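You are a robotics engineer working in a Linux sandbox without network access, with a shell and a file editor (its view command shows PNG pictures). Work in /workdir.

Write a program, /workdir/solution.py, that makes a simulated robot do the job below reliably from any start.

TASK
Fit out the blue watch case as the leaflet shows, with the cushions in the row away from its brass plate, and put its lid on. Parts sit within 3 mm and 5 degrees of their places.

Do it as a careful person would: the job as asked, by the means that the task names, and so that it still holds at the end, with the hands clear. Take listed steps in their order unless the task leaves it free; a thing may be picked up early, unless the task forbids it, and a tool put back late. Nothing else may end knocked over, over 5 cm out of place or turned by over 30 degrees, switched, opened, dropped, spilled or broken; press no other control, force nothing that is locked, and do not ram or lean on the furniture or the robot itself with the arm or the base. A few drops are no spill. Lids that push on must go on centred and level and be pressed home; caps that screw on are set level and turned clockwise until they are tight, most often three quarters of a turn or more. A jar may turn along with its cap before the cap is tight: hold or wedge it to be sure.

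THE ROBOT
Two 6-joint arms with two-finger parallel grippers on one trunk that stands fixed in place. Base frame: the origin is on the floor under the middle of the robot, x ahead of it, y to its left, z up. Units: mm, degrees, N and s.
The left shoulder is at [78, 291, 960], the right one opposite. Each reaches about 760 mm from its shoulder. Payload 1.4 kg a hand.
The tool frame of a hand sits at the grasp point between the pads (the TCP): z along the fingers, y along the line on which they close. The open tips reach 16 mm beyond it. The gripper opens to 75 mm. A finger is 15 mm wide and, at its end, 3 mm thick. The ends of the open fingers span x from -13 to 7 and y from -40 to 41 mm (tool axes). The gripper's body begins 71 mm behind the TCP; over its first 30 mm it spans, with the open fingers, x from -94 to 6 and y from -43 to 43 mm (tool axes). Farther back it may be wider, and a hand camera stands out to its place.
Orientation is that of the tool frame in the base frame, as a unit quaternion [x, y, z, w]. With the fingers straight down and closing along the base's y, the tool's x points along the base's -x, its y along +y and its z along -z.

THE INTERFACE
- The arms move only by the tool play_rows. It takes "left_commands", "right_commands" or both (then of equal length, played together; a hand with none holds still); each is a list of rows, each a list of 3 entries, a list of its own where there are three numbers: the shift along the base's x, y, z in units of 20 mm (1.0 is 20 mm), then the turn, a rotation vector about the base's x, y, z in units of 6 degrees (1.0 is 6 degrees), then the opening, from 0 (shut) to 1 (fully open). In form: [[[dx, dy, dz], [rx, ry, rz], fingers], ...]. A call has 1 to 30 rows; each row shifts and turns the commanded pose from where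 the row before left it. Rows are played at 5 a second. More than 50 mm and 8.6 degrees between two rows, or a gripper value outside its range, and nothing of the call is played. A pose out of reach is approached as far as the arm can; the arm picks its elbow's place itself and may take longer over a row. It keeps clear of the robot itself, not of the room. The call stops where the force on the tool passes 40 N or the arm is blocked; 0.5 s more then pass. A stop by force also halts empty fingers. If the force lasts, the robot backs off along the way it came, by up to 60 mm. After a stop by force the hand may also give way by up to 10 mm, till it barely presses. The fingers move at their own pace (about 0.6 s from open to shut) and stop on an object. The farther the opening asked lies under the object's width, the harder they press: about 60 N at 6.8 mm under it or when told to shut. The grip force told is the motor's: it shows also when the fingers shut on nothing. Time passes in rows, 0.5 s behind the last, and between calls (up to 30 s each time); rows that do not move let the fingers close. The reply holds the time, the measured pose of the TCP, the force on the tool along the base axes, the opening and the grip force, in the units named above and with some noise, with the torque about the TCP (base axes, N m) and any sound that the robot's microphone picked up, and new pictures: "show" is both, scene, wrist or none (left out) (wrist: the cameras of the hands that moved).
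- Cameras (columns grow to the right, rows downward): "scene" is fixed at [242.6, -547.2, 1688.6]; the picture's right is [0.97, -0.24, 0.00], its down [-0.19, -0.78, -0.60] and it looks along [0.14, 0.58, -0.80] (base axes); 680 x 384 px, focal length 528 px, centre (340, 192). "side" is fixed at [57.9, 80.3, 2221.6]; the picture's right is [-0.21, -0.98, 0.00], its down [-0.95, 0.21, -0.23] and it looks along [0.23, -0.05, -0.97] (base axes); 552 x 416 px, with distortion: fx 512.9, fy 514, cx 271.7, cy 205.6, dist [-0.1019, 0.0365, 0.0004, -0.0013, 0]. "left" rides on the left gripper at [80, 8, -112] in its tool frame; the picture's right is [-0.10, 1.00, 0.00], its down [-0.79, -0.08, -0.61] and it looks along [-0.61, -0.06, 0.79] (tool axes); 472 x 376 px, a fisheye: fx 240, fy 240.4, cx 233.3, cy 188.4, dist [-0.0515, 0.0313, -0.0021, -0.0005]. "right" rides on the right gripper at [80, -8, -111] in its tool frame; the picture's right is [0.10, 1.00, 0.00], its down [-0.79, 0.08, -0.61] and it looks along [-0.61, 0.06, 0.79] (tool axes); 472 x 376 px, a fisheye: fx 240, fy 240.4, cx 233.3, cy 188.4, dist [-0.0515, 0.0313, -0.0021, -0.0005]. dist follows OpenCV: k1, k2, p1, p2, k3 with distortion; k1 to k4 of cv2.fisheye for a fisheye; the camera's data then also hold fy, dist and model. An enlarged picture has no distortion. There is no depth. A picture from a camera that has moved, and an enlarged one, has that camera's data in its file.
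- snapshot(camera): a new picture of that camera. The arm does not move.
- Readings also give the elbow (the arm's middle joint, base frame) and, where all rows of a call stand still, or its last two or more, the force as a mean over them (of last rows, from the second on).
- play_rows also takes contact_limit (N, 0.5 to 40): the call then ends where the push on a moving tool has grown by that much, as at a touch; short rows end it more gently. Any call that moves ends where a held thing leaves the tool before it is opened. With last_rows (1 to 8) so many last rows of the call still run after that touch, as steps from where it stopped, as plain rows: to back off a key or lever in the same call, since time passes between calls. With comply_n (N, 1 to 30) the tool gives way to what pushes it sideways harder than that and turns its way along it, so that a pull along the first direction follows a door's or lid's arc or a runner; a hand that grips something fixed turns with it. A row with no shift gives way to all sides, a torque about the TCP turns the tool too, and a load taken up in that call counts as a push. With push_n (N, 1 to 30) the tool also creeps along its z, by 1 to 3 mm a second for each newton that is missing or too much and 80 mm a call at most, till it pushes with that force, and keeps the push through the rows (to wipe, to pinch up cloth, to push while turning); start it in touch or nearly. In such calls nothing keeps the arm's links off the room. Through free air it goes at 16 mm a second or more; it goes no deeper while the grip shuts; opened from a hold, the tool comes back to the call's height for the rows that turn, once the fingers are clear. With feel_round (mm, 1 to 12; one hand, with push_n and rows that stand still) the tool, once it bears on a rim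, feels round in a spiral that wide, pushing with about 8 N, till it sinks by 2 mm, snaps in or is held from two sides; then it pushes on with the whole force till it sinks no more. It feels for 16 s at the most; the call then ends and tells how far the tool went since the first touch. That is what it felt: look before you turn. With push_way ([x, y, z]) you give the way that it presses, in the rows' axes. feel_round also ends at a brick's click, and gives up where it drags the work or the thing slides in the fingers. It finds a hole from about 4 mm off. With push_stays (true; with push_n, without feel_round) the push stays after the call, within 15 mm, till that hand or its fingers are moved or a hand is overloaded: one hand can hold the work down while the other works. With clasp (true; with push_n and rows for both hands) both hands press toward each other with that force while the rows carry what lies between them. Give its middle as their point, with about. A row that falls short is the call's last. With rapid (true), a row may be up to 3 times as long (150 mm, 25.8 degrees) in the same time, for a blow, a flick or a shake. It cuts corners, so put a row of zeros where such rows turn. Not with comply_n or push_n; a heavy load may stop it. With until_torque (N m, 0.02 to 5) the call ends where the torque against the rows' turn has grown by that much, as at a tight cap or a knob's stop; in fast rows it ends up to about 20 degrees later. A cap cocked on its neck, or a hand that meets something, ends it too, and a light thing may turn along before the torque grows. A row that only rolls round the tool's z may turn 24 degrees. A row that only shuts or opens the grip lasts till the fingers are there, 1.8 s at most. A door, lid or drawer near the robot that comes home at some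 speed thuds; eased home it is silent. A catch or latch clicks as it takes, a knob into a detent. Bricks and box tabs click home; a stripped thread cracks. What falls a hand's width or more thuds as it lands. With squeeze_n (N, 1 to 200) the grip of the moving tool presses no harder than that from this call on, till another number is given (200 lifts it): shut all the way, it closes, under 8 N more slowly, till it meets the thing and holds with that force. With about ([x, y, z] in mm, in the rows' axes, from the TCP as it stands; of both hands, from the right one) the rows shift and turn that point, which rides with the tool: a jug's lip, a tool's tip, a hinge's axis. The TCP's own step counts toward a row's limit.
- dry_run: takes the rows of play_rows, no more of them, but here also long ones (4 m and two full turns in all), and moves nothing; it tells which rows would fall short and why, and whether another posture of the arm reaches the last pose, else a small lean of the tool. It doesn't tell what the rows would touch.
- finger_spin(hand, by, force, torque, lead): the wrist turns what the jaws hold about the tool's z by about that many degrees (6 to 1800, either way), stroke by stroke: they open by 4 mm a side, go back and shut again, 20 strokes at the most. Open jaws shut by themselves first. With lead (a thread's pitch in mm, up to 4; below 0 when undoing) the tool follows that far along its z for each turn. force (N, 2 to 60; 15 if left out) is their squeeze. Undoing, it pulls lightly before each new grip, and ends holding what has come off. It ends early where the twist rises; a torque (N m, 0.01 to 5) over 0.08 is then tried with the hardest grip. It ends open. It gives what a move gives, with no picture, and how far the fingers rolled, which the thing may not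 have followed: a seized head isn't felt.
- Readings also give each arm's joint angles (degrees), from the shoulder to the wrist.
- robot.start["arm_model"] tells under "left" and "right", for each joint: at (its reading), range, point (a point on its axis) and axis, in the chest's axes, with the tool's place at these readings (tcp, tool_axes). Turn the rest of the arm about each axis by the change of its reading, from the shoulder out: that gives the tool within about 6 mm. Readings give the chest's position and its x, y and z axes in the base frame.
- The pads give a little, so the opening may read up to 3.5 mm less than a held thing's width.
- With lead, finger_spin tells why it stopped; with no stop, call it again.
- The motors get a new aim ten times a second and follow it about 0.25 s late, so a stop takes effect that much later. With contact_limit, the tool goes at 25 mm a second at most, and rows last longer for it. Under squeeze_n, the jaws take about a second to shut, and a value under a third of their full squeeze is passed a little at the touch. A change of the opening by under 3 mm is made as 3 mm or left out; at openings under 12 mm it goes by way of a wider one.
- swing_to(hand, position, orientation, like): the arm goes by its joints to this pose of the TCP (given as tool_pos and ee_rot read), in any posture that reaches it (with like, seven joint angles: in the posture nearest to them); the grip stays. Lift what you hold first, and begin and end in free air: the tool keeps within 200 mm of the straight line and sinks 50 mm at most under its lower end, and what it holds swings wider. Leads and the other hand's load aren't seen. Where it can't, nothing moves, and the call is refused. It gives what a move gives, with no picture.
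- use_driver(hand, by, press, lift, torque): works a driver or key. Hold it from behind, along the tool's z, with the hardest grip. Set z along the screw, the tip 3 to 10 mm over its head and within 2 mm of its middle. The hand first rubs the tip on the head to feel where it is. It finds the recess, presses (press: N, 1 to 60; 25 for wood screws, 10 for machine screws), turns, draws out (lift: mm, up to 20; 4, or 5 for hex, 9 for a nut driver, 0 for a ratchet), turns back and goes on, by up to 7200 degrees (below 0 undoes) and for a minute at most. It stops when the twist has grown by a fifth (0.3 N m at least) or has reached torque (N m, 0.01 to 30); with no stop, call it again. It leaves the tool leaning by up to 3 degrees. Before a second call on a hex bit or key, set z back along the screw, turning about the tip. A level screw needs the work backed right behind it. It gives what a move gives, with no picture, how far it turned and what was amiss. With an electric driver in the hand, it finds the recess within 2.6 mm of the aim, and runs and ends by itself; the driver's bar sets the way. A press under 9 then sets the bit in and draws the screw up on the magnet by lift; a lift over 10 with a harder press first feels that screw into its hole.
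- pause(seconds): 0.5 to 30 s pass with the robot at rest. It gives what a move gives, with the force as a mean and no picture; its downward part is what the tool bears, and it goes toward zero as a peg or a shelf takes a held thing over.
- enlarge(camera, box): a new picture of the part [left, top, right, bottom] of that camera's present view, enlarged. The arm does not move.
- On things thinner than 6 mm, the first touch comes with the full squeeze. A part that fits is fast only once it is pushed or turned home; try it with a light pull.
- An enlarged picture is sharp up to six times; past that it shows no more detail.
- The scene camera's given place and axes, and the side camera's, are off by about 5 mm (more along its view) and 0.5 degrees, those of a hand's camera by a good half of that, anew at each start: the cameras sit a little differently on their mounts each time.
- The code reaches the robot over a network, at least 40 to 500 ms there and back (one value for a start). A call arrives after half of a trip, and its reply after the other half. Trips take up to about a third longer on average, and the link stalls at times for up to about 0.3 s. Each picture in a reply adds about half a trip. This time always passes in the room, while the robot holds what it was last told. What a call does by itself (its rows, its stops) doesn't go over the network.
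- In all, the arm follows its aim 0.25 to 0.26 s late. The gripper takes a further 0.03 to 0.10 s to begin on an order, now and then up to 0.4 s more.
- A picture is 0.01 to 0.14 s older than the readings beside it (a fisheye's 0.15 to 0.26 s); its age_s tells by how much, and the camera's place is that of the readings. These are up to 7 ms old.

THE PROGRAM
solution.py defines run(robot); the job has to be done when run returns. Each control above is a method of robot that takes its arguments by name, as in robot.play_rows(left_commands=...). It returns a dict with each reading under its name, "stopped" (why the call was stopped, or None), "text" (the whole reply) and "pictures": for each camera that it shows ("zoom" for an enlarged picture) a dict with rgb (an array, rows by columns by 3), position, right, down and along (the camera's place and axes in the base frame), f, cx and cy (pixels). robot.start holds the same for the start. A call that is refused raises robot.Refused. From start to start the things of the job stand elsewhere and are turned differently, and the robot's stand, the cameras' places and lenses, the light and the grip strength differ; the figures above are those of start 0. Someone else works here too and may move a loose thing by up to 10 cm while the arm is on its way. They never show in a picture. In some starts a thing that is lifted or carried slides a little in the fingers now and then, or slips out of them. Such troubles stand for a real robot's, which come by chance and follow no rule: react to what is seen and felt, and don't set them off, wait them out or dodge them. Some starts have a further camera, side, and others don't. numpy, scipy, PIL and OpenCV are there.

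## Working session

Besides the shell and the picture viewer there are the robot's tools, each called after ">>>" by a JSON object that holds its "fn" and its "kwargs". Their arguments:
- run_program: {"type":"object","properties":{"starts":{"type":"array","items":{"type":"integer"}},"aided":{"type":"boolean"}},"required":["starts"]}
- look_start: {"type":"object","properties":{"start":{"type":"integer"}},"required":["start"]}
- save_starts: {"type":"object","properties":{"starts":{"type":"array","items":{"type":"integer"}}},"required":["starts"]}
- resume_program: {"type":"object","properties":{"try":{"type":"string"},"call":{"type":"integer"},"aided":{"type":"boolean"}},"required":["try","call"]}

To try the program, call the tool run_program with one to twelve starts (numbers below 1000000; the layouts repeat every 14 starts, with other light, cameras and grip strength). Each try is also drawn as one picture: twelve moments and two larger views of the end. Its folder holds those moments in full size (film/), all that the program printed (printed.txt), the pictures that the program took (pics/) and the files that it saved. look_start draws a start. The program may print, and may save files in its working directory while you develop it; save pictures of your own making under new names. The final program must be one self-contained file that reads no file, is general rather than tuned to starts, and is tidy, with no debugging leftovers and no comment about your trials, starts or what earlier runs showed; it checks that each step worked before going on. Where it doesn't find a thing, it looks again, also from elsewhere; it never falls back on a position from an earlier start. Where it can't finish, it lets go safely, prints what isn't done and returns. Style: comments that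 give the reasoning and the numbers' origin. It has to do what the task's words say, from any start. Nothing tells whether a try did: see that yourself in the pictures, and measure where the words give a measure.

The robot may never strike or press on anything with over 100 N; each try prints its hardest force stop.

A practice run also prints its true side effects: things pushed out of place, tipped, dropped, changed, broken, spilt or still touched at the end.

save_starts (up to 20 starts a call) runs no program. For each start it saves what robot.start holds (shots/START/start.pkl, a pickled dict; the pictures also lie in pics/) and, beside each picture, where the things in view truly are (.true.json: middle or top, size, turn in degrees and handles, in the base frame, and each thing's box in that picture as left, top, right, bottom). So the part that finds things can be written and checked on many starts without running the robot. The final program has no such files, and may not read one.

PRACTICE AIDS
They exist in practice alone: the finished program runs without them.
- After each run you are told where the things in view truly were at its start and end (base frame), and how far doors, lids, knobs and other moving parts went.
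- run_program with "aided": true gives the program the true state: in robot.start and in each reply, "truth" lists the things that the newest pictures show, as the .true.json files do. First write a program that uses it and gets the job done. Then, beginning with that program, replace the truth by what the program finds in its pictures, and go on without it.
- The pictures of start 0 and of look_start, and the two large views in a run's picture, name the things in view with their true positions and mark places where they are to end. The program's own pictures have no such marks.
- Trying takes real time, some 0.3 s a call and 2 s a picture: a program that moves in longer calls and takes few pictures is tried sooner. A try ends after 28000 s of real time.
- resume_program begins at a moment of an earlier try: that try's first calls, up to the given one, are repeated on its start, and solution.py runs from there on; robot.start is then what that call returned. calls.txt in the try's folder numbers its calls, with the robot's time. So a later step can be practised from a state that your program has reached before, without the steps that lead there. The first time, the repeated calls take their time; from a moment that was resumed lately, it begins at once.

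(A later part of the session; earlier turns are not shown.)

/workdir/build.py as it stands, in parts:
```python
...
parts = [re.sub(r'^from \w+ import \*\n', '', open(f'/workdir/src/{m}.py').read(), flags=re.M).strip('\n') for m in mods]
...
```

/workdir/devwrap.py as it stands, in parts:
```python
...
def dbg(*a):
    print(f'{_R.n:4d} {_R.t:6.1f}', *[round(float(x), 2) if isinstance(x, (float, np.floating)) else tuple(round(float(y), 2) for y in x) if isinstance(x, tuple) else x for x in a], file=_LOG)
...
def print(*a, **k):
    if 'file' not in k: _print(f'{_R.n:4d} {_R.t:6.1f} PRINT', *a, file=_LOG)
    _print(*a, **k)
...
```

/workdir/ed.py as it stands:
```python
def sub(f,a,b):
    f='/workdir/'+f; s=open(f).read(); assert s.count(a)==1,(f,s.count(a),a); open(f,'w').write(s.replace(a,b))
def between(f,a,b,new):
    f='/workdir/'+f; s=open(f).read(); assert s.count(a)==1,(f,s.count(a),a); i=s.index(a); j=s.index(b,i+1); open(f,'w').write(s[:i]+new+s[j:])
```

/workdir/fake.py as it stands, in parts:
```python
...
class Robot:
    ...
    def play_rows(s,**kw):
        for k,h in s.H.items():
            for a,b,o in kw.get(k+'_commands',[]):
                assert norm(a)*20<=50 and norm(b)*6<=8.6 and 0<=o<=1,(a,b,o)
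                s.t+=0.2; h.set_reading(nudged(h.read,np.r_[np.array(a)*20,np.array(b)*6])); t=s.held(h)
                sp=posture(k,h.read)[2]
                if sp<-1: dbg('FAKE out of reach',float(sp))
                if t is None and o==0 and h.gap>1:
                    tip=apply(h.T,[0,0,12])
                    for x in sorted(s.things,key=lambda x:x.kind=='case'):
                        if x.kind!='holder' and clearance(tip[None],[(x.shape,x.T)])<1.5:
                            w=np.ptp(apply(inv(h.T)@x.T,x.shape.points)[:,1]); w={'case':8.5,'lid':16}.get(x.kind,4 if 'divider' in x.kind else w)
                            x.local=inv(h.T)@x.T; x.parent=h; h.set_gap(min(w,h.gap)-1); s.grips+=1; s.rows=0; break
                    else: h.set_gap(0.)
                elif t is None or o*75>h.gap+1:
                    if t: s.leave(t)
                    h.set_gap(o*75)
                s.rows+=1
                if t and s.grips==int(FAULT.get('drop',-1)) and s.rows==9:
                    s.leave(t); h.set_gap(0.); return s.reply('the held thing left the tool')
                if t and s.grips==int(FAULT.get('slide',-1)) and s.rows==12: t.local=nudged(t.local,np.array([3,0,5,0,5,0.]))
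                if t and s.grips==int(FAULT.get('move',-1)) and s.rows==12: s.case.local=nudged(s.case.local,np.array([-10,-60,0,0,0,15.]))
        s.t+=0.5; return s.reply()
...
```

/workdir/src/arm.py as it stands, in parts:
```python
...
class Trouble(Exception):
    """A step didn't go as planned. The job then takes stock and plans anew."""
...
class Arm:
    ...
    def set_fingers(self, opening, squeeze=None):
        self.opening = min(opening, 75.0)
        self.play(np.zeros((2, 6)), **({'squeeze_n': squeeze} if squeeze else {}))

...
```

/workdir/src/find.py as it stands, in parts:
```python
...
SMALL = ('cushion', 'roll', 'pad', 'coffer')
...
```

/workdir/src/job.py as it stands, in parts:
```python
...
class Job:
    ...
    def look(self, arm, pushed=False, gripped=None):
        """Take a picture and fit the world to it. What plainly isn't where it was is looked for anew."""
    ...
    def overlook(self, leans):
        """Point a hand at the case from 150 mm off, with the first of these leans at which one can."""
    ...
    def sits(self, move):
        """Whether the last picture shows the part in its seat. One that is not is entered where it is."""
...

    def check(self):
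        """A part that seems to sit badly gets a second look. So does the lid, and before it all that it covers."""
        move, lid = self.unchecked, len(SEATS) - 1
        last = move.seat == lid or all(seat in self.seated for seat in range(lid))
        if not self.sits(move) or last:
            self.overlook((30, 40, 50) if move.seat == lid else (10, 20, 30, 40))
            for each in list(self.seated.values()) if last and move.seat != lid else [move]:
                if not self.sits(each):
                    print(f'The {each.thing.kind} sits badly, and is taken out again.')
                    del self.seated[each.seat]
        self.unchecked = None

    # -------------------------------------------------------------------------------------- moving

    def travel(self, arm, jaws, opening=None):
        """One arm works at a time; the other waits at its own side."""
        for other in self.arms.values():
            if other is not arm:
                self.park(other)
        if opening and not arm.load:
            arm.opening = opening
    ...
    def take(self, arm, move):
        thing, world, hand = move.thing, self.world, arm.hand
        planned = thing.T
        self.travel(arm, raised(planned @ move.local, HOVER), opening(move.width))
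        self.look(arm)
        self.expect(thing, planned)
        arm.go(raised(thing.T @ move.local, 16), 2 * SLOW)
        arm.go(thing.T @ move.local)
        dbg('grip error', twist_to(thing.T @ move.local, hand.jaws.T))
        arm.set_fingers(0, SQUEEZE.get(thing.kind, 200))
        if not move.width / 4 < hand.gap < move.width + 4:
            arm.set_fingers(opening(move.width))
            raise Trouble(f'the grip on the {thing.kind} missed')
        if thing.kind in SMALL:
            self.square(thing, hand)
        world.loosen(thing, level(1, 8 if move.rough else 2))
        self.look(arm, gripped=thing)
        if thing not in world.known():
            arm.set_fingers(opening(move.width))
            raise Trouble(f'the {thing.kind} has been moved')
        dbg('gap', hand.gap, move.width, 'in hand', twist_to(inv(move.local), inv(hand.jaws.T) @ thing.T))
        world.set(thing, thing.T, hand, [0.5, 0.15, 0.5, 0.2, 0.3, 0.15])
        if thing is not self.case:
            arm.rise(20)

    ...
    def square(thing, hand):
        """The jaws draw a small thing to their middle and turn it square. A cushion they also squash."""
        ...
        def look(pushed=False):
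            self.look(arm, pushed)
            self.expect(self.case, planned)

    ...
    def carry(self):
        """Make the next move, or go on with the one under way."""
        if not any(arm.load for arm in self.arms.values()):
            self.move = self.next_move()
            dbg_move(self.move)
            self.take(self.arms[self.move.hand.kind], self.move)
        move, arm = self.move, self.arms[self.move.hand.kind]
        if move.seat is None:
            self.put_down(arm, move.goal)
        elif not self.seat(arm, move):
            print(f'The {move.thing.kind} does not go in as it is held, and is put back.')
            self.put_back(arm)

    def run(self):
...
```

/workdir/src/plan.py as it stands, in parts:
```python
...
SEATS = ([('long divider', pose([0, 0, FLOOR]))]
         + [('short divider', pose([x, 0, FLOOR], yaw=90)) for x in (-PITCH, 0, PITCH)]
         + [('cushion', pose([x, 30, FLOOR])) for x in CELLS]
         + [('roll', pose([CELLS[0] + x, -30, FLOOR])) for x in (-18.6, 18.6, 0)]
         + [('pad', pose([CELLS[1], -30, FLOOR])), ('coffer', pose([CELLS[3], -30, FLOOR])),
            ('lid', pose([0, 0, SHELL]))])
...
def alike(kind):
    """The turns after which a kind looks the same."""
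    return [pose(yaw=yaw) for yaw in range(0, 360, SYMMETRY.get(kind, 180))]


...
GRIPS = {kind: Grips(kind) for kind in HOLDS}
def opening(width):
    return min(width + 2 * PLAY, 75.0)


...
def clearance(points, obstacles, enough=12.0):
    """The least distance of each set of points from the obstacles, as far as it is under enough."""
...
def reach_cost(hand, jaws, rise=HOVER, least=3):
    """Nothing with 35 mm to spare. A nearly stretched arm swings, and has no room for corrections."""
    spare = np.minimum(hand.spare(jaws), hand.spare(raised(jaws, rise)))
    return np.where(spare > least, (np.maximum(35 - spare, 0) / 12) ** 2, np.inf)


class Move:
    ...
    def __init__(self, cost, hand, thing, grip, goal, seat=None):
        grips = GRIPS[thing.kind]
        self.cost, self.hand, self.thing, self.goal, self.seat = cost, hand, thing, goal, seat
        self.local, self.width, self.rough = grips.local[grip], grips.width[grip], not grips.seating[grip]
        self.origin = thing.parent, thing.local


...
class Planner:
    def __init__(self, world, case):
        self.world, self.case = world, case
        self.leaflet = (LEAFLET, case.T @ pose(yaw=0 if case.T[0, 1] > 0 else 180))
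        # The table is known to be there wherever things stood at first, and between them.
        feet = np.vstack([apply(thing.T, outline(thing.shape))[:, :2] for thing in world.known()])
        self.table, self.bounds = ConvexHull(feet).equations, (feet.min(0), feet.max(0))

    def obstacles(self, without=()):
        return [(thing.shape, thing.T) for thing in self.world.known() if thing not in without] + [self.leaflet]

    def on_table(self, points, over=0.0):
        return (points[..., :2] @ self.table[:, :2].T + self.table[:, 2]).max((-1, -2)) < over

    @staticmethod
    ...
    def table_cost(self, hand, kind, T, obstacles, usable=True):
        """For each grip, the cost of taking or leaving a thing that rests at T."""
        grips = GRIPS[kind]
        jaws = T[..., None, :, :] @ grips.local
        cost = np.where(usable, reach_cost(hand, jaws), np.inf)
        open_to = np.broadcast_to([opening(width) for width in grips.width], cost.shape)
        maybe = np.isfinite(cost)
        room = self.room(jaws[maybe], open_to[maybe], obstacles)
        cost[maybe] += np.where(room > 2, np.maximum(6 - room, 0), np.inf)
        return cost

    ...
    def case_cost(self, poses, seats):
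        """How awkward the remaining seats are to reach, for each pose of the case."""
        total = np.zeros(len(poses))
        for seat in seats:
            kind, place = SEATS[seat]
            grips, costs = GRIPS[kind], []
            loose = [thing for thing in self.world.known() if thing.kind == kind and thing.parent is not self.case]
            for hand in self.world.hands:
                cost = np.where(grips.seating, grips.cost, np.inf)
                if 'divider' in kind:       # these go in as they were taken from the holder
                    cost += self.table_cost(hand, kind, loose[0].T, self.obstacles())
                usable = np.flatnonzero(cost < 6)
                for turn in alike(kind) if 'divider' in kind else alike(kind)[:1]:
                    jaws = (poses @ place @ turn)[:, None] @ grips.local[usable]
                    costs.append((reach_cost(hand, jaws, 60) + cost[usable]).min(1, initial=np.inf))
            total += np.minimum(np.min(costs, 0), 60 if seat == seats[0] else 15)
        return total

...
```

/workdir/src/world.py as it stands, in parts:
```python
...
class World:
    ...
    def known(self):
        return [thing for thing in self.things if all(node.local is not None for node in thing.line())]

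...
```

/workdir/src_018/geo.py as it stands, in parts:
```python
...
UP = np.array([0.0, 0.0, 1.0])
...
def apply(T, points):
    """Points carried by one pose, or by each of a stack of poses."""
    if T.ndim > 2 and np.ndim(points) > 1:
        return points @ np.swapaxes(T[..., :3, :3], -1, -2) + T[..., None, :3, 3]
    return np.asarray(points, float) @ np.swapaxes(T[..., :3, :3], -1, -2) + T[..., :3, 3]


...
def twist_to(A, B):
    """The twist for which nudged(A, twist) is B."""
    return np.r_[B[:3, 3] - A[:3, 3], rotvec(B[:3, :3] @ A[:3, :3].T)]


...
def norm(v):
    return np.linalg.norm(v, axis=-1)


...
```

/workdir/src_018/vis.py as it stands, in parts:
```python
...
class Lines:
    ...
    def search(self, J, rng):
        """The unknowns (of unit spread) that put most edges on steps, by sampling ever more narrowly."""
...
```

```bash
cd /workdir; cat > /tmp/e.py <<'EOF'
from ed import *
sub('src/plan.py', """            loose = [thing for thing in self.world.known() if thing.kind == kind and thing.parent is not self.case]
""", """            racked = [thing for thing in self.world.known() if thing.kind == kind and thing.parent not in (None, self.case)]
""")
sub('src/plan.py', """                if 'divider' in kind:       # these go in as they were taken from the holder
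                    cost += self.table_cost(hand, kind, loose[0].T, self.obstacles())
""", """                if racked:      # a divider goes in as it was taken from the holder
                    cost += self.table_cost(hand, kind, racked[0].T, self.obstacles())
""")
sub('src/plan.py', "for turn in alike(kind) if 'divider' in kind else alike(kind)[:1]:", "for turn in alike(kind) if racked else alike(kind)[:1]:")
# variety after setbacks
sub('src/plan.py', """        self.origin = thing.parent, thing.local
""", """        self.grip, self.origin = grip, (thing.parent, thing.local)
""")
sub('src/plan.py', """        self.table, self.bounds = ConvexHull(feet).equations, (feet.min(0), feet.max(0))
""", """        self.table, self.bounds = ConvexHull(feet).equations, (feet.min(0), feet.max(0))
        self.doubts = {(hand, kind): np.zeros(len(GRIPS[kind].cost)) for hand in world.hands for kind in GRIPS}

    def doubt(self, move):
        \"\"\"A grip that has failed costs more from now on, and so do those near it.\"\"\"
        apart = [norm(twist_to(move.local, local)) for local in GRIPS[move.thing.kind].local]
        self.doubts[move.hand, move.thing.kind] += 1.5 * np.exp(-np.square(apart) / 200)
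""")
sub('src/plan.py', "cost = np.where(usable, reach_cost(hand, jaws), np.inf)", "cost = np.where(usable, reach_cost(hand, jaws) + self.doubts[hand, kind], np.inf)")
sub('src/job.py', """            arm.set_fingers(opening(move.width))
            raise Trouble(f'the grip on the {thing.kind} missed')
""", """            arm.set_fingers(opening(move.width))
            self.planner.doubt(move)
            raise Trouble(f'the grip on the {thing.kind} missed')
""")
sub('src/job.py', """is put back.')
""", """is put back.')
            self.planner.doubt(move)
""")
between('src/job.py', "    def check(self):", "    # -------------------------------------------------------------------------------------- moving", '''    def check(self):
        """A part that seems to sit badly gets a second look. So does the lid, and before it the loose parts."""
        moves, lid = [self.unchecked], len(SEATS) - 1
        if self.unchecked.seat == lid:
            self.overlook((30, 40, 50))
        elif len(self.seated) == lid:
            moves = [move for move in self.seated.values() if move.thing.kind in SMALL]
            self.overlook((10, 20, 30, 40))
        elif not self.sits(self.unchecked):
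            self.overlook((10, 20, 30, 40))
        else:
            moves = []
        for move in moves:
            if not self.sits(move):
                print(f'The {move.thing.kind} sits badly, and is taken out again.')
                del self.seated[move.seat]
        self.unchecked = None

''')
sub('fake.py', """                    tip=apply(h.T,[0,0,12])
""", """                    tip=apply(h.T,np.outer([12,8,4,0,-4],UP))
""")
sub('fake.py', "clearance(tip[None],[(x.shape,x.T)])<1.5", "clearance(tip,[(x.shape,x.T)])<1.0")
EOF
python3 /tmp/e.py 2>&1 || PYTHONPATH=/workdir python3 /tmp/e.py
cat > rep2.py <<'EOF'
import sys,re,glob
pat=sys.argv[1]
for d in sorted(glob.glob(pat if pat.startswith('/') else f'/workdir/runs/{pat}*')):
    print('#####',d.split('/')[-1],end=''); out=''
    for l in open(d+'/dbg.txt'):
        l=re.sub(r' +',' ',l.strip()).replace('[ ','[').replace(' ]',']'); w=l.split(' ')
        if 'MOVE' in l: out+='\n'+w[0]+' '+re.sub(r' from.*','',' '.join(w[4:])).replace(' divider','').replace('lean ','L').replace('seat ','s').replace('cost ','c').replace('left','l').replace('right','r')
        elif ' dip ' in l or ' level ' in l: out+=f' {w[2][0]}{"+" if w[3]=="True" else "-"}{round(float(w[4]))}'
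        elif ' sway ' in l: out+=' ~'
        elif ' sink ' in l: out+=f' drop{round(float(w[3]))} R{round(float(w[4]))} z{w[7]}'
        elif ' seated' in l: out+=' S'+re.search(r'\[.*\]',l).group(0).replace('. ',' ').replace('-0 ','0 ')+' '+' '.join(x[:4] for x in w[-2:-1])
        elif re.search('PRINT|Traceback|Error|STOPPED|SOUND|END|FAKE',l): out+='\n  !! '+l[:130]
        elif ' lost ' in l: out+=' (lost '+w[3]+')'
    print(out)
EOF
python3 build.py dev; (python3 fake.py 11 > /tmp/f11.txt 2>&1 &  python3 fake.py 3 block=cushion till=5 > /tmp/f3.txt 2>&1; wait); python3 rep2.py '/tmp/fake11'; python3 rep2.py /tmp/fake3; cat /tmp/f11.txt | tail -3
```

```text
1851 lines
##### fake11 (lost cushion)
17 case r L28 sNone c-44.31
30 long r L42 s0 c8.16 d+23 l+23 drop0 R4 z-5. S[0 0.1 0.1 0.2 0.4 -0.] 0.97
74 case r L20 sNone c-7.67
87 short l L48 s1 c3.18 d+23 l+23 drop0 R4 z-5. S[0 -0.1 0.1 0.5 0 -0.] 0.97
132 short l L35 s2 c4.78 d+23 l+23 drop0 R4 z-5. S[0 0 -0.4 0.4 0.2 -0.] 0.97
176 short l L28 s3 c4.06 d+23 l+23 drop0 R4 z-5. S[0.2 0 -0.6 0.1 0.2 -0.] 0.96
220 cushion r L10 sNone c6.91
239 cushion l L54 s4 c4.89 d+25 l+21 drop11 R0 z11. S[-0.4 0.1 -0.1 0.1 -0.2 0.4] 0.98
274 cushion r L10 sNone c5.96
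293 cushion l L48 s5 c3.55 d+25 l+21 drop10 R0 z10. S[-0.2 0.2 0.1 0 -0.2 0.7] 1.0
328 cushion r L28 sNone c5.94
347 cushion l L42 s6 c3.44 d+25 l+21 drop7 R0 z7. S[0 0.4 0 -0.1 0 0.2] 0.97
383 cushion r L42 sNone c5.73
402 cushion r L35 s7 c2.41 d+25 l+21 drop9 R0 z9. S[-0.1 0.4 0.1 -0.1 0 -0.] 1.0
436 roll l L42 s8 c3.11 d+28 l+21 drop11 R0 z11. S[-0.6 -0.4 0 0.7 -0.3 -0.] 1.0
476 roll l L42 s9 c2.86 d+28 l+21 drop8 R0 z8. S[0.8 0 -0.2 0.1 0.3 -0.1] 0.99
516 roll l L42 s10 c4.36 d+28 l+21 drop21 R0 z15. S[0.1 0 -0.5 0.3 0 -0.4] 0.98
553 pad l L35 s11 c3.22 d+28 l+21 drop17 R0 z15. S[0.8 -0.8 0 0.1 0.1 -0.1] 0.95
594 coffer r L28 s12 c2.66 d+28 l+21 drop18 R0 z15. S[-0.6 -0.2 0 0 0 0.8] 0.98 S[-0.3 0.4 0 0 0 0.8] 0.99 S[0 0.5 0 0 0 0.2] 0.94 S[-0.1 0.5 0.1 0 0.1 -0.3] 0.97 S[-0.9 -0.8 0 0.2 0.1 0.1] 0.98 S[0.9 -0.3 0 0.2 0 -0.] 0.79 S[0.3 -0.4 -0.2 0.3 -0.4 -0.3] 0.0 S[0.8 -0.8 0 0.1 0 -0.2] 1.0 S[0.4 -0.9 -0.1 -0.3 0.2 -0.] 0.99
640 lid l L60 sNone c11.42
659 lid r L42 s13 c1.86 d+30 l+29 drop0 R4 z-5. S[-0.7 0.9 0.4 0.1 -0.3 0.2] 0.96
  !! 705 916.6 PRINT The case is fitted out and its lid is on.
  !! 705 916.6 END wall 259
##### fake3 (lost cushion) (lost cushion)
29 case l L10 sNone c-12.45
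42 long l L10 s0 c0.05 d+23 l+23 drop0 R4 z-5. S[-0.3 0 -1 0 -0.4 -0.] 0.87
86 short l L28 s1 c0.53 d+23 l+23 drop0 R4 z-5. S[-0.2 0 -0.4 -0.1 0.2 0.] 0.97
130 short l L28 s2 c0.53 d+23 l+23 drop0 R4 z-5. S[0 0 -0.9 -0.3 0.2 0.] 0.94
174 short l L28 s3 c0.53 d+23 l+23 drop0 R4 z-5. S[0.1 0 -0.6 0 0.1 -0.] 0.93
218 cushion l L28 s4 c1.53 d+25 l+21 drop8 R0 z8. S[0 0.9 -0.2 0 0.1 0.] 1.0
253 cushion r L10 sNone c2.95
272 cushion l L20 s5 c0.76 d+25 l+21 drop5 R0 z5. S[0 0.6 0 -0.1 0.1 -0.3] 0.99
309 cushion r L54 sNone c6.94
328 cushion l L20 s6 c0.76 d+25 l+21 drop5 R0 z5. S[0 0.2 -0.1 0.2 0.1 -0.1] 0.93
365 roll r L20 sNone c3.59
384 roll r L28 sNone c3.84
402 cushion r L54 sNone c7.9
420 cushion l L20 s7 c1.01 d+25 l+21 drop7 R0 z7. S[0.1 -0.1 -0.3 0.1 -0.1 -0.2] 0.98
456 roll l L10 s8 c0.88 d+28 l+21 drop7 R0 z7. S[-0.7 -0.7 -0.1 0.1 -0.5 0.2] 1.0
496 roll l L10 s9 c0.63 d+28 l+21 drop5 R0 z5. S[0.7 -0.3 0 0.3 0.3 -0.2] 1.0
537 roll l L42 s10 c4.36 d+28 l+21 drop21 R0 z15. S[0.2 0.1 -0.2 0.3 0 -0.1] 0.95
574 pad l L10 s11 c1.63 d+28 l+21 drop13 R0 z13. S[0.5 -0.5 0.2 0.4 0.2 0.1] 0.98
615 coffer l L10 s12 c1.88 d+28 l+21 drop15 R0 z15. S[-0.1 0.8 -0.1 -0.1 0.1 0.2] 0.88 S[-0.1 0.6 0 0 0.1 -0.] 0.99 S[-0.1 0.1 -0.1 -0.1 0.1 0.2] 0.97 S[0.1 -0.4 -0.1 -0.1 0 0.] 0.91 S[-0.8 -0.9 -0.1 0 -0.1 0.1] 1.0 S[0.9 -0.5 -0.1 0 0.1 -0.] 0.93 S[0 -0.2 -0.1 0.3 0.1 -0.] 1.0 S[0.7 -0.7 0 0.1 0.1 0.] 1.0 S[-0.5 -1 0.3 0.2 -0.6 -0.2] 1.0
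659 lid l L10 s13 c1.14 d+30 l+28 drop0 R4 z-5. S[1.2 1.1 0.2 0 0.1 0.] 0.99
  !! 704 890.0 PRINT The case is fitted out and its lid is on.
  !! 704 890.0 END wall 252
The case is fitted out and its lid is on.
```

>>> {"fn": "run_program", "kwargs": {"starts": [3,11,1,6]}}

```text
start 3: the program ran to its end; ended at 2224 s after 1370 calls; force stops 0; side effects: none; picture: runs/019_start3/film.png
truly, at the start (base frame, mm): watch case middle [564.0, 156.0, 758.0], turned -101.0 degrees; long divider middle [417.0, 134.0, 762.0], turned -97.0 degrees; short divider middle [385.0, 137.0, 762.0], turned -97.0 degrees; short divider middle [353.0, 141.0, 762.0], turned -97.0 degrees; short divider middle [322.0, 145.0, 762.0], turned -97.0 degrees; watch cushion middle [681.0, -65.0, 761.0], turned -58.0 degrees; watch cushion middle [361.0, -175.0, 761.0], turned 18.0 degrees; watch cushion middle [449.0, -136.0, 761.0], turned 130.0 degrees; watch cushion middle [705.0, -177.0, 761.0], turned -159.0 degrees; ring roll middle [579.0, -209.0, 760.0], turned -114.0 degrees; ring roll middle [577.0, -36.0, 760.0], turned -129.0 degrees; ring roll middle [604.0, -140.0, 760.0], turned 112.0 degrees; cufflink pad middle [345.0, 275.0, 760.0], turned -30.0 degrees; stud coffer middle [403.0, -50.0, 761.0], turned 72.0 degrees; case lid middle [470.0, 421.0, 767.0], turned -8.0 degrees; divider holder middle [369.0, 139.0, 749.0], turned -97.0 degrees
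truly, at the end (base frame, mm): watch case middle [508.0, 207.0, 758.0], turned -92.0 degrees; long divider middle [509.0, 207.0, 760.0], turned -92.0 degrees; short divider middle [511.0, 267.0, 760.0], turned -2.0 degrees; short divider middle [509.0, 207.0, 760.0], turned -2.0 degrees; short divider middle [507.0, 147.0, 760.0], turned -2.0 degrees; watch cushion middle [537.0, 176.0, 767.0], turned -92.0 degrees; watch cushion middle [541.0, 299.0, 767.0], turned 88.0 degrees; watch cushion middle [539.0, 233.0, 767.0], turned 87.0 degrees; watch cushion middle [536.0, 116.0, 767.0], turned -92.0 degrees; ring roll middle [482.0, 317.0, 766.0], turned 88.0 degrees; ring roll middle [481.0, 299.0, 766.0], turned -92.0 degrees; ring roll middle [480.0, 281.0, 766.0], turned 88.0 degrees; stud coffer middle [476.0, 119.0, 767.0], turned 89.0 degrees; case lid middle [509.0, 206.0, 796.0], turned -92.0 degrees; thumb nut middle [400.0, 625.0, 747.0], turned -90.0 degrees; thumb nut middle [400.0, 685.0, 747.0], turned -90.0 degrees
The long divider sits badly, and is taken out again.
The long divider does not go in as it is held, and is put back.
Setback: the case has been moved.
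The roll does not go in as it is held, and is put back.
The case is fitted out and its lid is on.

start 11: the program ran to its end; ended at 1715 s after 1014 calls; force stops 0; side effects: none; picture: runs/019_start11/film.png
truly, at the start (base frame, mm): watch case middle [669.0, -6.0, 758.0], turned -124.0 degrees; long divider middle [591.0, 122.0, 762.0], turned -131.0 degrees; short divider middle [567.0, 143.0, 762.0], turned -131.0 degrees; short divider middle [543.0, 164.0, 762.0], turned -131.0 degrees; short divider middle [518.0, 185.0, 762.0], turned -131.0 degrees; watch cushion middle [582.0, -173.0, 761.0], turned -128.0 degrees; watch cushion middle [675.0, -351.0, 761.0], turned -26.0 degrees; watch cushion middle [482.0, -156.0, 761.0], turned -98.0 degrees; watch cushion middle [476.0, -343.0, 761.0], turned 124.0 degrees; ring roll middle [349.0, 34.0, 760.0], turned -157.0 degrees; ring roll middle [335.0, -161.0, 760.0], turned 156.0 degrees; ring roll middle [407.0, -84.0, 760.0], turned -72.0 degrees; cufflink pad middle [426.0, 65.0, 760.0], turned -96.0 degrees; stud coffer middle [299.0, -95.0, 761.0], turned 135.0 degrees; case lid middle [792.0, 222.0, 767.0], turned -41.0 degrees
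truly, at the end (base frame, mm): watch case middle [584.0, 18.0, 758.0], turned -124.0 degrees; long divider middle [584.0, 18.0, 760.0], turned -124.0 degrees; short divider middle [617.0, 68.0, 760.0], turned 146.0 degrees; short divider middle [551.0, -32.0, 760.0], turned 146.0 degrees; short divider middle [584.0, 18.0, 760.0], turned 146.0 degrees; watch cushion middle [593.0, -23.0, 767.0], turned -124.0 degrees; watch cushion middle [558.0, -75.0, 767.0], turned -124.0 degrees; watch cushion middle [661.0, 79.0, 767.0], turned -124.0 degrees; watch cushion middle [626.0, 27.0, 767.0], turned -124.0 degrees; ring roll middle [609.0, 109.0, 766.0], turned -124.0 degrees; ring roll middle [619.0, 124.0, 766.0], turned -124.0 degrees; ring roll middle [599.0, 95.0, 766.0], turned -124.0 degrees; cufflink pad middle [575.0, 59.0, 766.0], turned -124.0 degrees; stud coffer middle [510.0, -40.0, 767.0], turned 146.0 degrees; case lid middle [792.0, 222.0, 767.0], turned -41.0 degrees; divider holder middle [530.0, 168.0, 749.0], turned -124.0 degrees
The roll does not go in as it is held, and is put back.
The roll does not go in as it is held, and is put back.
Setback: stopped in row 9 (left hand): the held thing left the tool; the commanded pose is now the measured one.
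The coffer has slipped out of the hand.
The cushion sits badly, and is taken out again.
Setback: no hand can take the cushion to its place.
Setback: no hand can take the cushion to its place.
Setback: no hand can take the cushion to its place.
Setback: no hand can take the cushion to its place.
Setback: no hand can take the cushion to its place.
Setback: no hand can take the cushion to its place.
Setback: no hand can take the cushion to its place.
Setback: no hand can take the cushion to its place.
Setback: no hand can take the cushion to its place.
Setback: no hand can take the cushion to its place.
Not in place: cushion, lid.

start 1: the program ran to its end; ended at 3209 s after 1498 calls; force stops 0; side effects: case holder tipped; case holder on the floor; picture: runs/019_start1/film.png
truly, at the start (base frame, mm): watch case middle [555.0, 133.0, 758.0], turned -96.0 degrees; long divider middle [406.0, 95.0, 762.0], turned -91.0 degrees; short divider middle [374.0, 95.0, 762.0], turned -91.0 degrees; short divider middle [343.0, 96.0, 762.0], turned -91.0 degrees; short divider middle [311.0, 96.0, 762.0], turned -91.0 degrees; watch cushion middle [348.0, -244.0, 761.0], turned 7.0 degrees; watch cushion middle [531.0, -88.0, 761.0], turned -9.0 degrees; watch cushion middle [523.0, -169.0, 761.0], turned 166.0 degrees; watch cushion middle [724.0, -149.0, 761.0], turned -91.0 degrees; ring roll middle [665.0, -83.0, 760.0], turned -83.0 degrees; ring roll middle [411.0, -256.0, 760.0], turned 12.0 degrees; ring roll middle [410.0, -141.0, 760.0], turned -6.0 degrees; cufflink pad middle [602.0, -174.0, 760.0], turned 0.0 degrees; stud coffer middle [351.0, -103.0, 761.0], turned -103.0 degrees; case lid middle [535.0, 413.0, 767.0], turned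 86.0 degrees; divider holder middle [358.0, 95.0, 749.0], turned -91.0 degrees
truly, at the end (base frame, mm): watch case middle [362.0, 235.0, 758.0], turned -122.0 degrees; long divider middle [362.0, 235.0, 760.0], turned -122.0 degrees; short divider middle [394.0, 286.0, 760.0], turned -32.0 degrees; short divider middle [362.0, 235.0, 760.0], turned -32.0 degrees; short divider middle [330.0, 184.0, 760.0], turned -32.0 degrees; watch cushion middle [435.0, 295.0, 767.0], turned -122.0 degrees; watch cushion middle [372.0, 193.0, 767.0], turned -122.0 degrees; watch cushion middle [402.0, 244.0, 767.0], turned 58.0 degrees; watch cushion middle [341.0, 144.0, 767.0], turned -122.0 degrees; ring roll middle [384.0, 328.0, 766.0], turned -121.0 degrees; ring roll middle [375.0, 313.0, 766.0], turned 59.0 degrees; ring roll middle [393.0, 344.0, 766.0], turned 59.0 degrees; cufflink pad middle [352.0, 275.0, 766.0], turned -32.0 degrees; stud coffer middle [289.0, 175.0, 767.0], turned -31.0 degrees; case lid middle [363.0, 235.0, 796.0], turned 58.0 degrees; thumb nut middle [400.0, 575.0, 747.0], turned -90.0 degrees
Setback: the cushion has been moved.
Setback: the case has been moved.
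Setback: the case has been moved.
Setback: the case has been moved.
Setback: the case has been moved.
Setback: the case has been moved.
Setback: the case has been moved.
The case is fitted out and its lid is on.

start 6: the program ran to its end; ended at 6020 s after 3290 calls; force stops 0; side effects: case holder tipped; picture: runs/019_start6/film.png
truly, at the start (base frame, mm): watch case middle [547.0, 129.0, 758.0], turned -84.0 degrees; long divider middle [436.0, 110.0, 762.0], turned -90.0 degrees; short divider middle [404.0, 110.0, 762.0], turned -90.0 degrees; short divider middle [372.0, 110.0, 762.0], turned -90.0 degrees; short divider middle [340.0, 110.0, 762.0], turned -90.0 degrees; watch cushion middle [610.0, -63.0, 761.0], turned 179.0 degrees; watch cushion middle [519.0, -119.0, 761.0], turned -51.0 degrees; watch cushion middle [629.0, -135.0, 761.0], turned 71.0 degrees; watch cushion middle [607.0, -227.0, 761.0], turned -78.0 degrees; ring roll middle [401.0, -19.0, 760.0], turned -5.0 degrees; ring roll middle [455.0, -226.0, 760.0], turned -94.0 degrees; ring roll middle [344.0, -165.0, 760.0], turned -100.0 degrees; cufflink pad middle [338.0, -240.0, 760.0], turned 177.0 degrees; stud coffer middle [428.0, -108.0, 761.0], turned 5.0 degrees; case lid middle [461.0, 379.0, 767.0], turned -13.0 degrees; thumb nut middle [400.0, 575.0, 747.0], turned -90.0 degrees
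truly, at the end (base frame, mm): watch case middle [332.0, 37.0, 758.0], turned -106.0 degrees; long divider middle [333.0, 38.0, 760.0], turned -106.0 degrees; short divider middle [350.0, 95.0, 760.0], turned -16.0 degrees; short divider middle [333.0, 38.0, 760.0], turned -16.0 degrees; short divider middle [317.0, -20.0, 760.0], turned -16.0 degrees; watch cushion middle [355.0, 3.0, 767.0], turned -105.0 degrees; watch cushion middle [386.0, 113.0, 767.0], turned 75.0 degrees; watch cushion middle [339.0, -54.0, 767.0], turned 74.0 degrees; watch cushion middle [369.0, 55.0, 767.0], turned -104.0 degrees; ring roll middle [335.0, 150.0, 766.0], turned 74.0 degrees; ring roll middle [330.0, 133.0, 766.0], turned 74.0 degrees; ring roll middle [325.0, 115.0, 766.0], turned -106.0 degrees; cufflink pad middle [313.0, 75.0, 766.0], turned 74.0 degrees; stud coffer middle [279.0, -42.0, 767.0], turned -16.0 degrees; case lid middle [461.0, 379.0, 767.0], turned -13.0 degrees; thumb nut middle [400.0, 575.0, 747.0], turned -90.0 degrees
The long divider sits badly, and is taken out again.
The long divider does not go in as it is held, and is put back.
The long divider does not go in as it is held, and is put back.
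The long divider does not go in as it is held, and is put back.
The long divider sits badly, and is taken out again.
Setback: the case has been moved.
The roll does not go in as it is held, and is put back.
Setback: the case has been moved.
Setback: the case has been moved.
The pad does not go in as it is held, and is put back.
Setback: the case has been moved.
Setback: the case has been moved.
Setback: the case has been moved.
Setback: the case has been moved.
Setback: the case has been moved.
The coffer does not go in as it is held, and is put back.
The cushion sits badly, and is taken out again.
The cushion sits badly, and is taken out again.
The cushion sits badly, and is taken out again.
The roll sits badly, and is taken out again.
The roll sits badly, and is taken out again.
Setback: the grip on the cushion missed.
Setback: the grip on the cushion missed.
Setback: the grip on the cushion missed.
Setback: the grip on the cushion missed.
Setback: the grip on the cushion missed.
Not in place: cushion, cushion, cushion, roll, roll, lid.
```

```bash
cd /workdir; python3 rep2.py 019_start3; python3 rep2.py 019_start11; python3 rep2.py 019_start1/ | cut -c1-260
```

```text
##### 019_start3 (lost coffer)
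27 case l L10 sNone c-10.94
41 long l L10 s0 c0.05 ~ d+23 l+24 drop0 R6 z1. S[-0.2 3.1 -1.7 -2 0.2 -0.2] 0.44 S[1.9 2.9 -5.9 -2 -0.2 -0.2] 0.58
  !! 91 140.7 PRINT The long divider sits badly, and is taken out again.
91 long l L10 s0 c0.51 ~ d+23 ~ l-29 ~ d+23 ~ ~ ~ ~ l-29 ~ d-22 ~ l-33 ~ d+23 ~ ~ l-27 ~ d+23 ~ ~ l-28 ~ d+22 ~ l-27 ~ d+22 ~ ~ l-28
  !! 270 471.6 PRINT The long divider does not go in as it is held, and is put back.
288 long l L0 s0 c0.94 ~ d+24 ~ l+24 drop0 R1 z-5.7 S[0 -0.7 -1 0.7 0.4 -0.1] 0.51
336 short l L20 s1 c0.36 ~ d-29 ~ l-46 d+23 ~ l+25 ~ drop0 R5 z10.4 d+23 l+25 ~ drop0 R5 z10.7 d+24 l+25 ~ drop0 R8 z6.2 d+23 ~ l+24 drop0 R7 z4.7 S[-0.1 -0.1 0.3 0.2 0.5 -0.] 0.62
480 short l L28 s2 c0.53 d+23 l+24 drop0 R4 z-1. S[0.2 -0.1 0.3 0.3 0.7 -0.1] 0.71
525 short l L28 s3 c0.95 d+24 l+24 drop0 R5 z-1. S[-0.1 -0.1 0 0 0.4 0.] 0.76
569 cushion l L28 s4 c1.53 d+26 l+22 drop9 R0 z10.5 S[-0.8 -1.1 0.5 2.3 0 -0.3] 0.94
604 cushion r L10 sNone c3.01
623 cushion l L20 s5 c0.76 d+24 l+21 drop7 R0 z5.5 S[1.1 -1.2 0.1 1.9 0.6 -0.3] 0.89
660 cushion r L48 sNone c6.29
679 cushion l L20 s6 c0.76 d+24 l+21 drop5 R0 z7.3 S[-0.5 -0.9 0.3 1.8 -0.2 0.] 0.89
716 cushion r L54 sNone c7.09 (lost cushion)
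735 cushion l L20 s7 c1.01 d+26 l+20 drop8 R1 z7. S[-0.3 -1.6 0.5 1.5 0 -0.1] 0.9
772 roll l L35 s8 c2.62 d+27 l-34 d+27 l-34 d+28 l-33 d+27 l-33 d-32 l-33 d-32 l-33
  !! 908 1504.8 PRINT Setback: the case has been moved. d-33 d-32 l-41 d-34 d-34 d-34 d-34 d-34
  !! 996 1636.8 PRINT The roll does not go in as it is held, and is put back.
1007 roll r L20 sNone c3.63
1026 roll l L10 s8 c0.88 d+28 l+21 drop10 R0 z9.9 S[-0.5 -0.3 0 0.4 0.8 0.1] 0.97
1066 roll r L28 sNone c3.51
1085 roll l L10 s9 c0.69 d+28 l+21 drop7 R1 z7.5 S[-0.5 -0.2 -0.6 -0.1 -0.3 1.3] 0.92
1127 roll l L35 s10 c5.37 d+27 l-33 d+27 l-32 d+28 l-33 d-33 d-32 l-25 drop21 R7 z17. S[-0.1 -0.2 -0.5 0.2 -0.1 0.2] 0.88
1237 pad l L10 s11 c1.63 d+28 l+20 drop15 R0 z13.4 S[-0.8 0 0.5 0.7 0.1 0.1] 0.73
1278 coffer l L10 s12 c1.88 d+27 l+20 drop14 R1 z14.2 S[-0.8 0.4 -0.6 2.8 0.4 -0.8] 0.57 S[1.6 -0.2 -0.5 2.7 0.3 -0.4] 0.81 S[-0.2 0.4 -0.6 3 -0.2 -0.1] 0.97 S[0.2 -0.2 -0.6 2.2 -0.4 0.] 0.86 S[-0.2 -0.2 0 0.2 -0.4 -0.1] 0.96 S[-0.9 -1 0.3 -0.4 0.9 1.2] 0.66 S[-0.2 -0.6 -0.1 0.1 -0.2 -0.] 0.62 S[-1.1 -0.5 0.8 0.3 0.9 0.2] 0.91 S[-0.4 -1 1.1 -0.2 -0.6 -0.4] 0.88
1324 lid l L10 s13 c0.01 d+32 l+29 drop0 R5 z-0.8 S[0.3 0.1 0.1 -0.1 -0.2 -0.1] 0.83
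  !! 1370 2224.1 PRINT The case is fitted out and its lid is on.
  !! 1370 2224.1 END wall 3862
##### 019_start11 (lost coffer) (lost cushion)
34 case r L28 sNone c-36.6
48 case r L20 sNone c-5.35
62 long r L35 s0 c2.15 d+23 l+25 drop0 R5 z-0.9 S[0 0.2 0.3 0.2 0.4 -0.] 0.92
107 short l L48 s1 c3.75 d+25 ~ l-42 d+25 l+23 drop0 R3 z0.2 S[-0.1 -0.1 0.2 -0.2 -0.1 0.1] 0.94
173 short l L35 s2 c4.65 d+25 ~ l-41 d+24 ~ l+22 drop0 R4 z-0.9 S[0 0 0.3 0 0.1 -0.] 0.94
239 short l L28 s3 c3.22 d+24 l+25 drop0 R5 z-0.6 S[0 0 0.2 -0.1 0.1 0.] 0.91
283 cushion r L10 sNone c5.95
302 cushion l L48 s4 c3.93 d+25 l+21 drop12 R0 z13.5 S[-2.5 0.2 -0.5 0.3 -1 -0.1] 0.89
338 cushion r L10 sNone c5.3
357 cushion l L42 s5 c2.96 d+25 l+21 drop11 R1 z11.3 S[-0.7 -0.4 -0.6 0.4 -0.3 -0.3] 0.9
393 cushion r L28 sNone c5.23
412 cushion l L42 s6 c2.73 d+25 l+23 drop13 R0 z15. S[-0.8 -0.7 -0.6 0.2 -0.4 -0.5] 0.87
446 cushion r L42 sNone c6.04
467 cushion r L35 s7 c2.7 d+26 l+22 drop8 R1 z7.3 S[1.2 -0.8 -0.4 0 0.5 0.1] 0.88
502 roll l L35 s8 c2.34 d+26 l+20 drop14 R2 z13.9 S[-0.6 -0.1 0.3 0 2.1 -0.2] 0.92
543 roll l L35 s9 c2.09 d+29 l+21 drop5 R2 z5.3 S[0.4 -0.5 0.9 0.1 0.2 -0.2] 0.9
584 roll l L35 s10 c3.72 d+29 l-28 d+29 l-28 d+28 l-28 d+28 l-26 d+28 l-28 d-33 d+33 l-28
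  !! 735 1251.6 PRINT The roll does not go in as it is held, and is put back.
744 roll l L35 s10 c5.09 d-33 d-34 d-34 d-34 d-33 d-33 d-35
  !! 832 1415.4 PRINT The roll does not go in as it is held, and is put back.
841 roll l L28 s10 c6.4 d+28 l+24 drop21 R2 z17.7 S[0.4 0 -0.5 0 0.3 -0.2] 0.78
879 pad l L28 s11 c2.54 d+28 l+21 drop19 R1 z14.2 S[0.6 -0.3 1 0.5 0.1 -0.2] 0.8
921 coffer l L28 s12 c2.65
  !! 931 1575.8 STOPPED stopped in row 9 (left hand): the held thing left the tool; the commanded pose is now the measured one
  !! 931 1575.8 PRINT Setback: stopped in row 9 (left hand): the held thing left the tool; the commanded pose is now the measured one.
  !! 933 1578.1 PRINT The coffer has slipped out of the hand.
946 coffer l L28 s12 c2.65 d+28 l-25 drop18 R4 z17.7 S[-3.4 0 -0.5 0.4 0.6 0.2] 0.82
  !! 992 1677.1 PRINT The cushion sits badly, and is taken out again. S[-0.7 0.2 -0.8 0.9 -0.2 -0.8] 0.77 S[-0.7 0 -0.7 1.3 -0.6 -0.9] 0.91 S[2 0.3 -0.8 1.3 -1.1 -0.2] 0.96 S[-0.1 0.5 -0.1 0.1 -0.1 -0.6] 0.9 S[0.2 -1.1 0.4 -0.1 0.5 -0.4] 0.52 S[0.3 -0.5 0 -0.1 0.1 -0.1] 0.59 S[0.4 -0.2 0.7 0.2 0.5 0.] 0.91 S[-0.7 -0.2 0.6 -0.4 -0.6 -0.] 0.73
  !! 992 1677.1 PRINT Setback: no hand can take the cushion to its place.
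  !! 995 1682.0 PRINT Setback: no hand can take the cushion to its place.
  !! 997 1685.3 PRINT Setback: no hand can take the cushion to its place.
  !! 999 1688.6 PRINT Setback: no hand can take the cushion to its place.
  !! 1001 1691.8 PRINT Setback: no hand can take the cushion to its place.
  !! 1003 1695.1 PRINT Setback: no hand can take the cushion to its place.
  !! 1005 1698.3 PRINT Setback: no hand can take the cushion to its place.
  !! 1007 1701.5 PRINT Setback: no hand can take the cushion to its place.
  !! 1009 1704.6 PRINT Setback: no hand can take the cushion to its place.
  !! 1011 1707.8 PRINT Setback: no hand can take the cushion to its place.
  !! 1014 1715.2 PRINT Not in place: cushion, lid.
  !! 1014 1715.2 END wall 2942
##### calls.pklTraceback (most recent call last):
  File "/workdir/rep2.py", line 5, in <module>
    for l in open(d+'/dbg.txt'):
             ~~~~^^^^^^^^^^^^^^
NotADirectoryError: [Errno 20] Not a directory: '/workdir/runs/019_start1/calls.pkl/dbg.txt'
```

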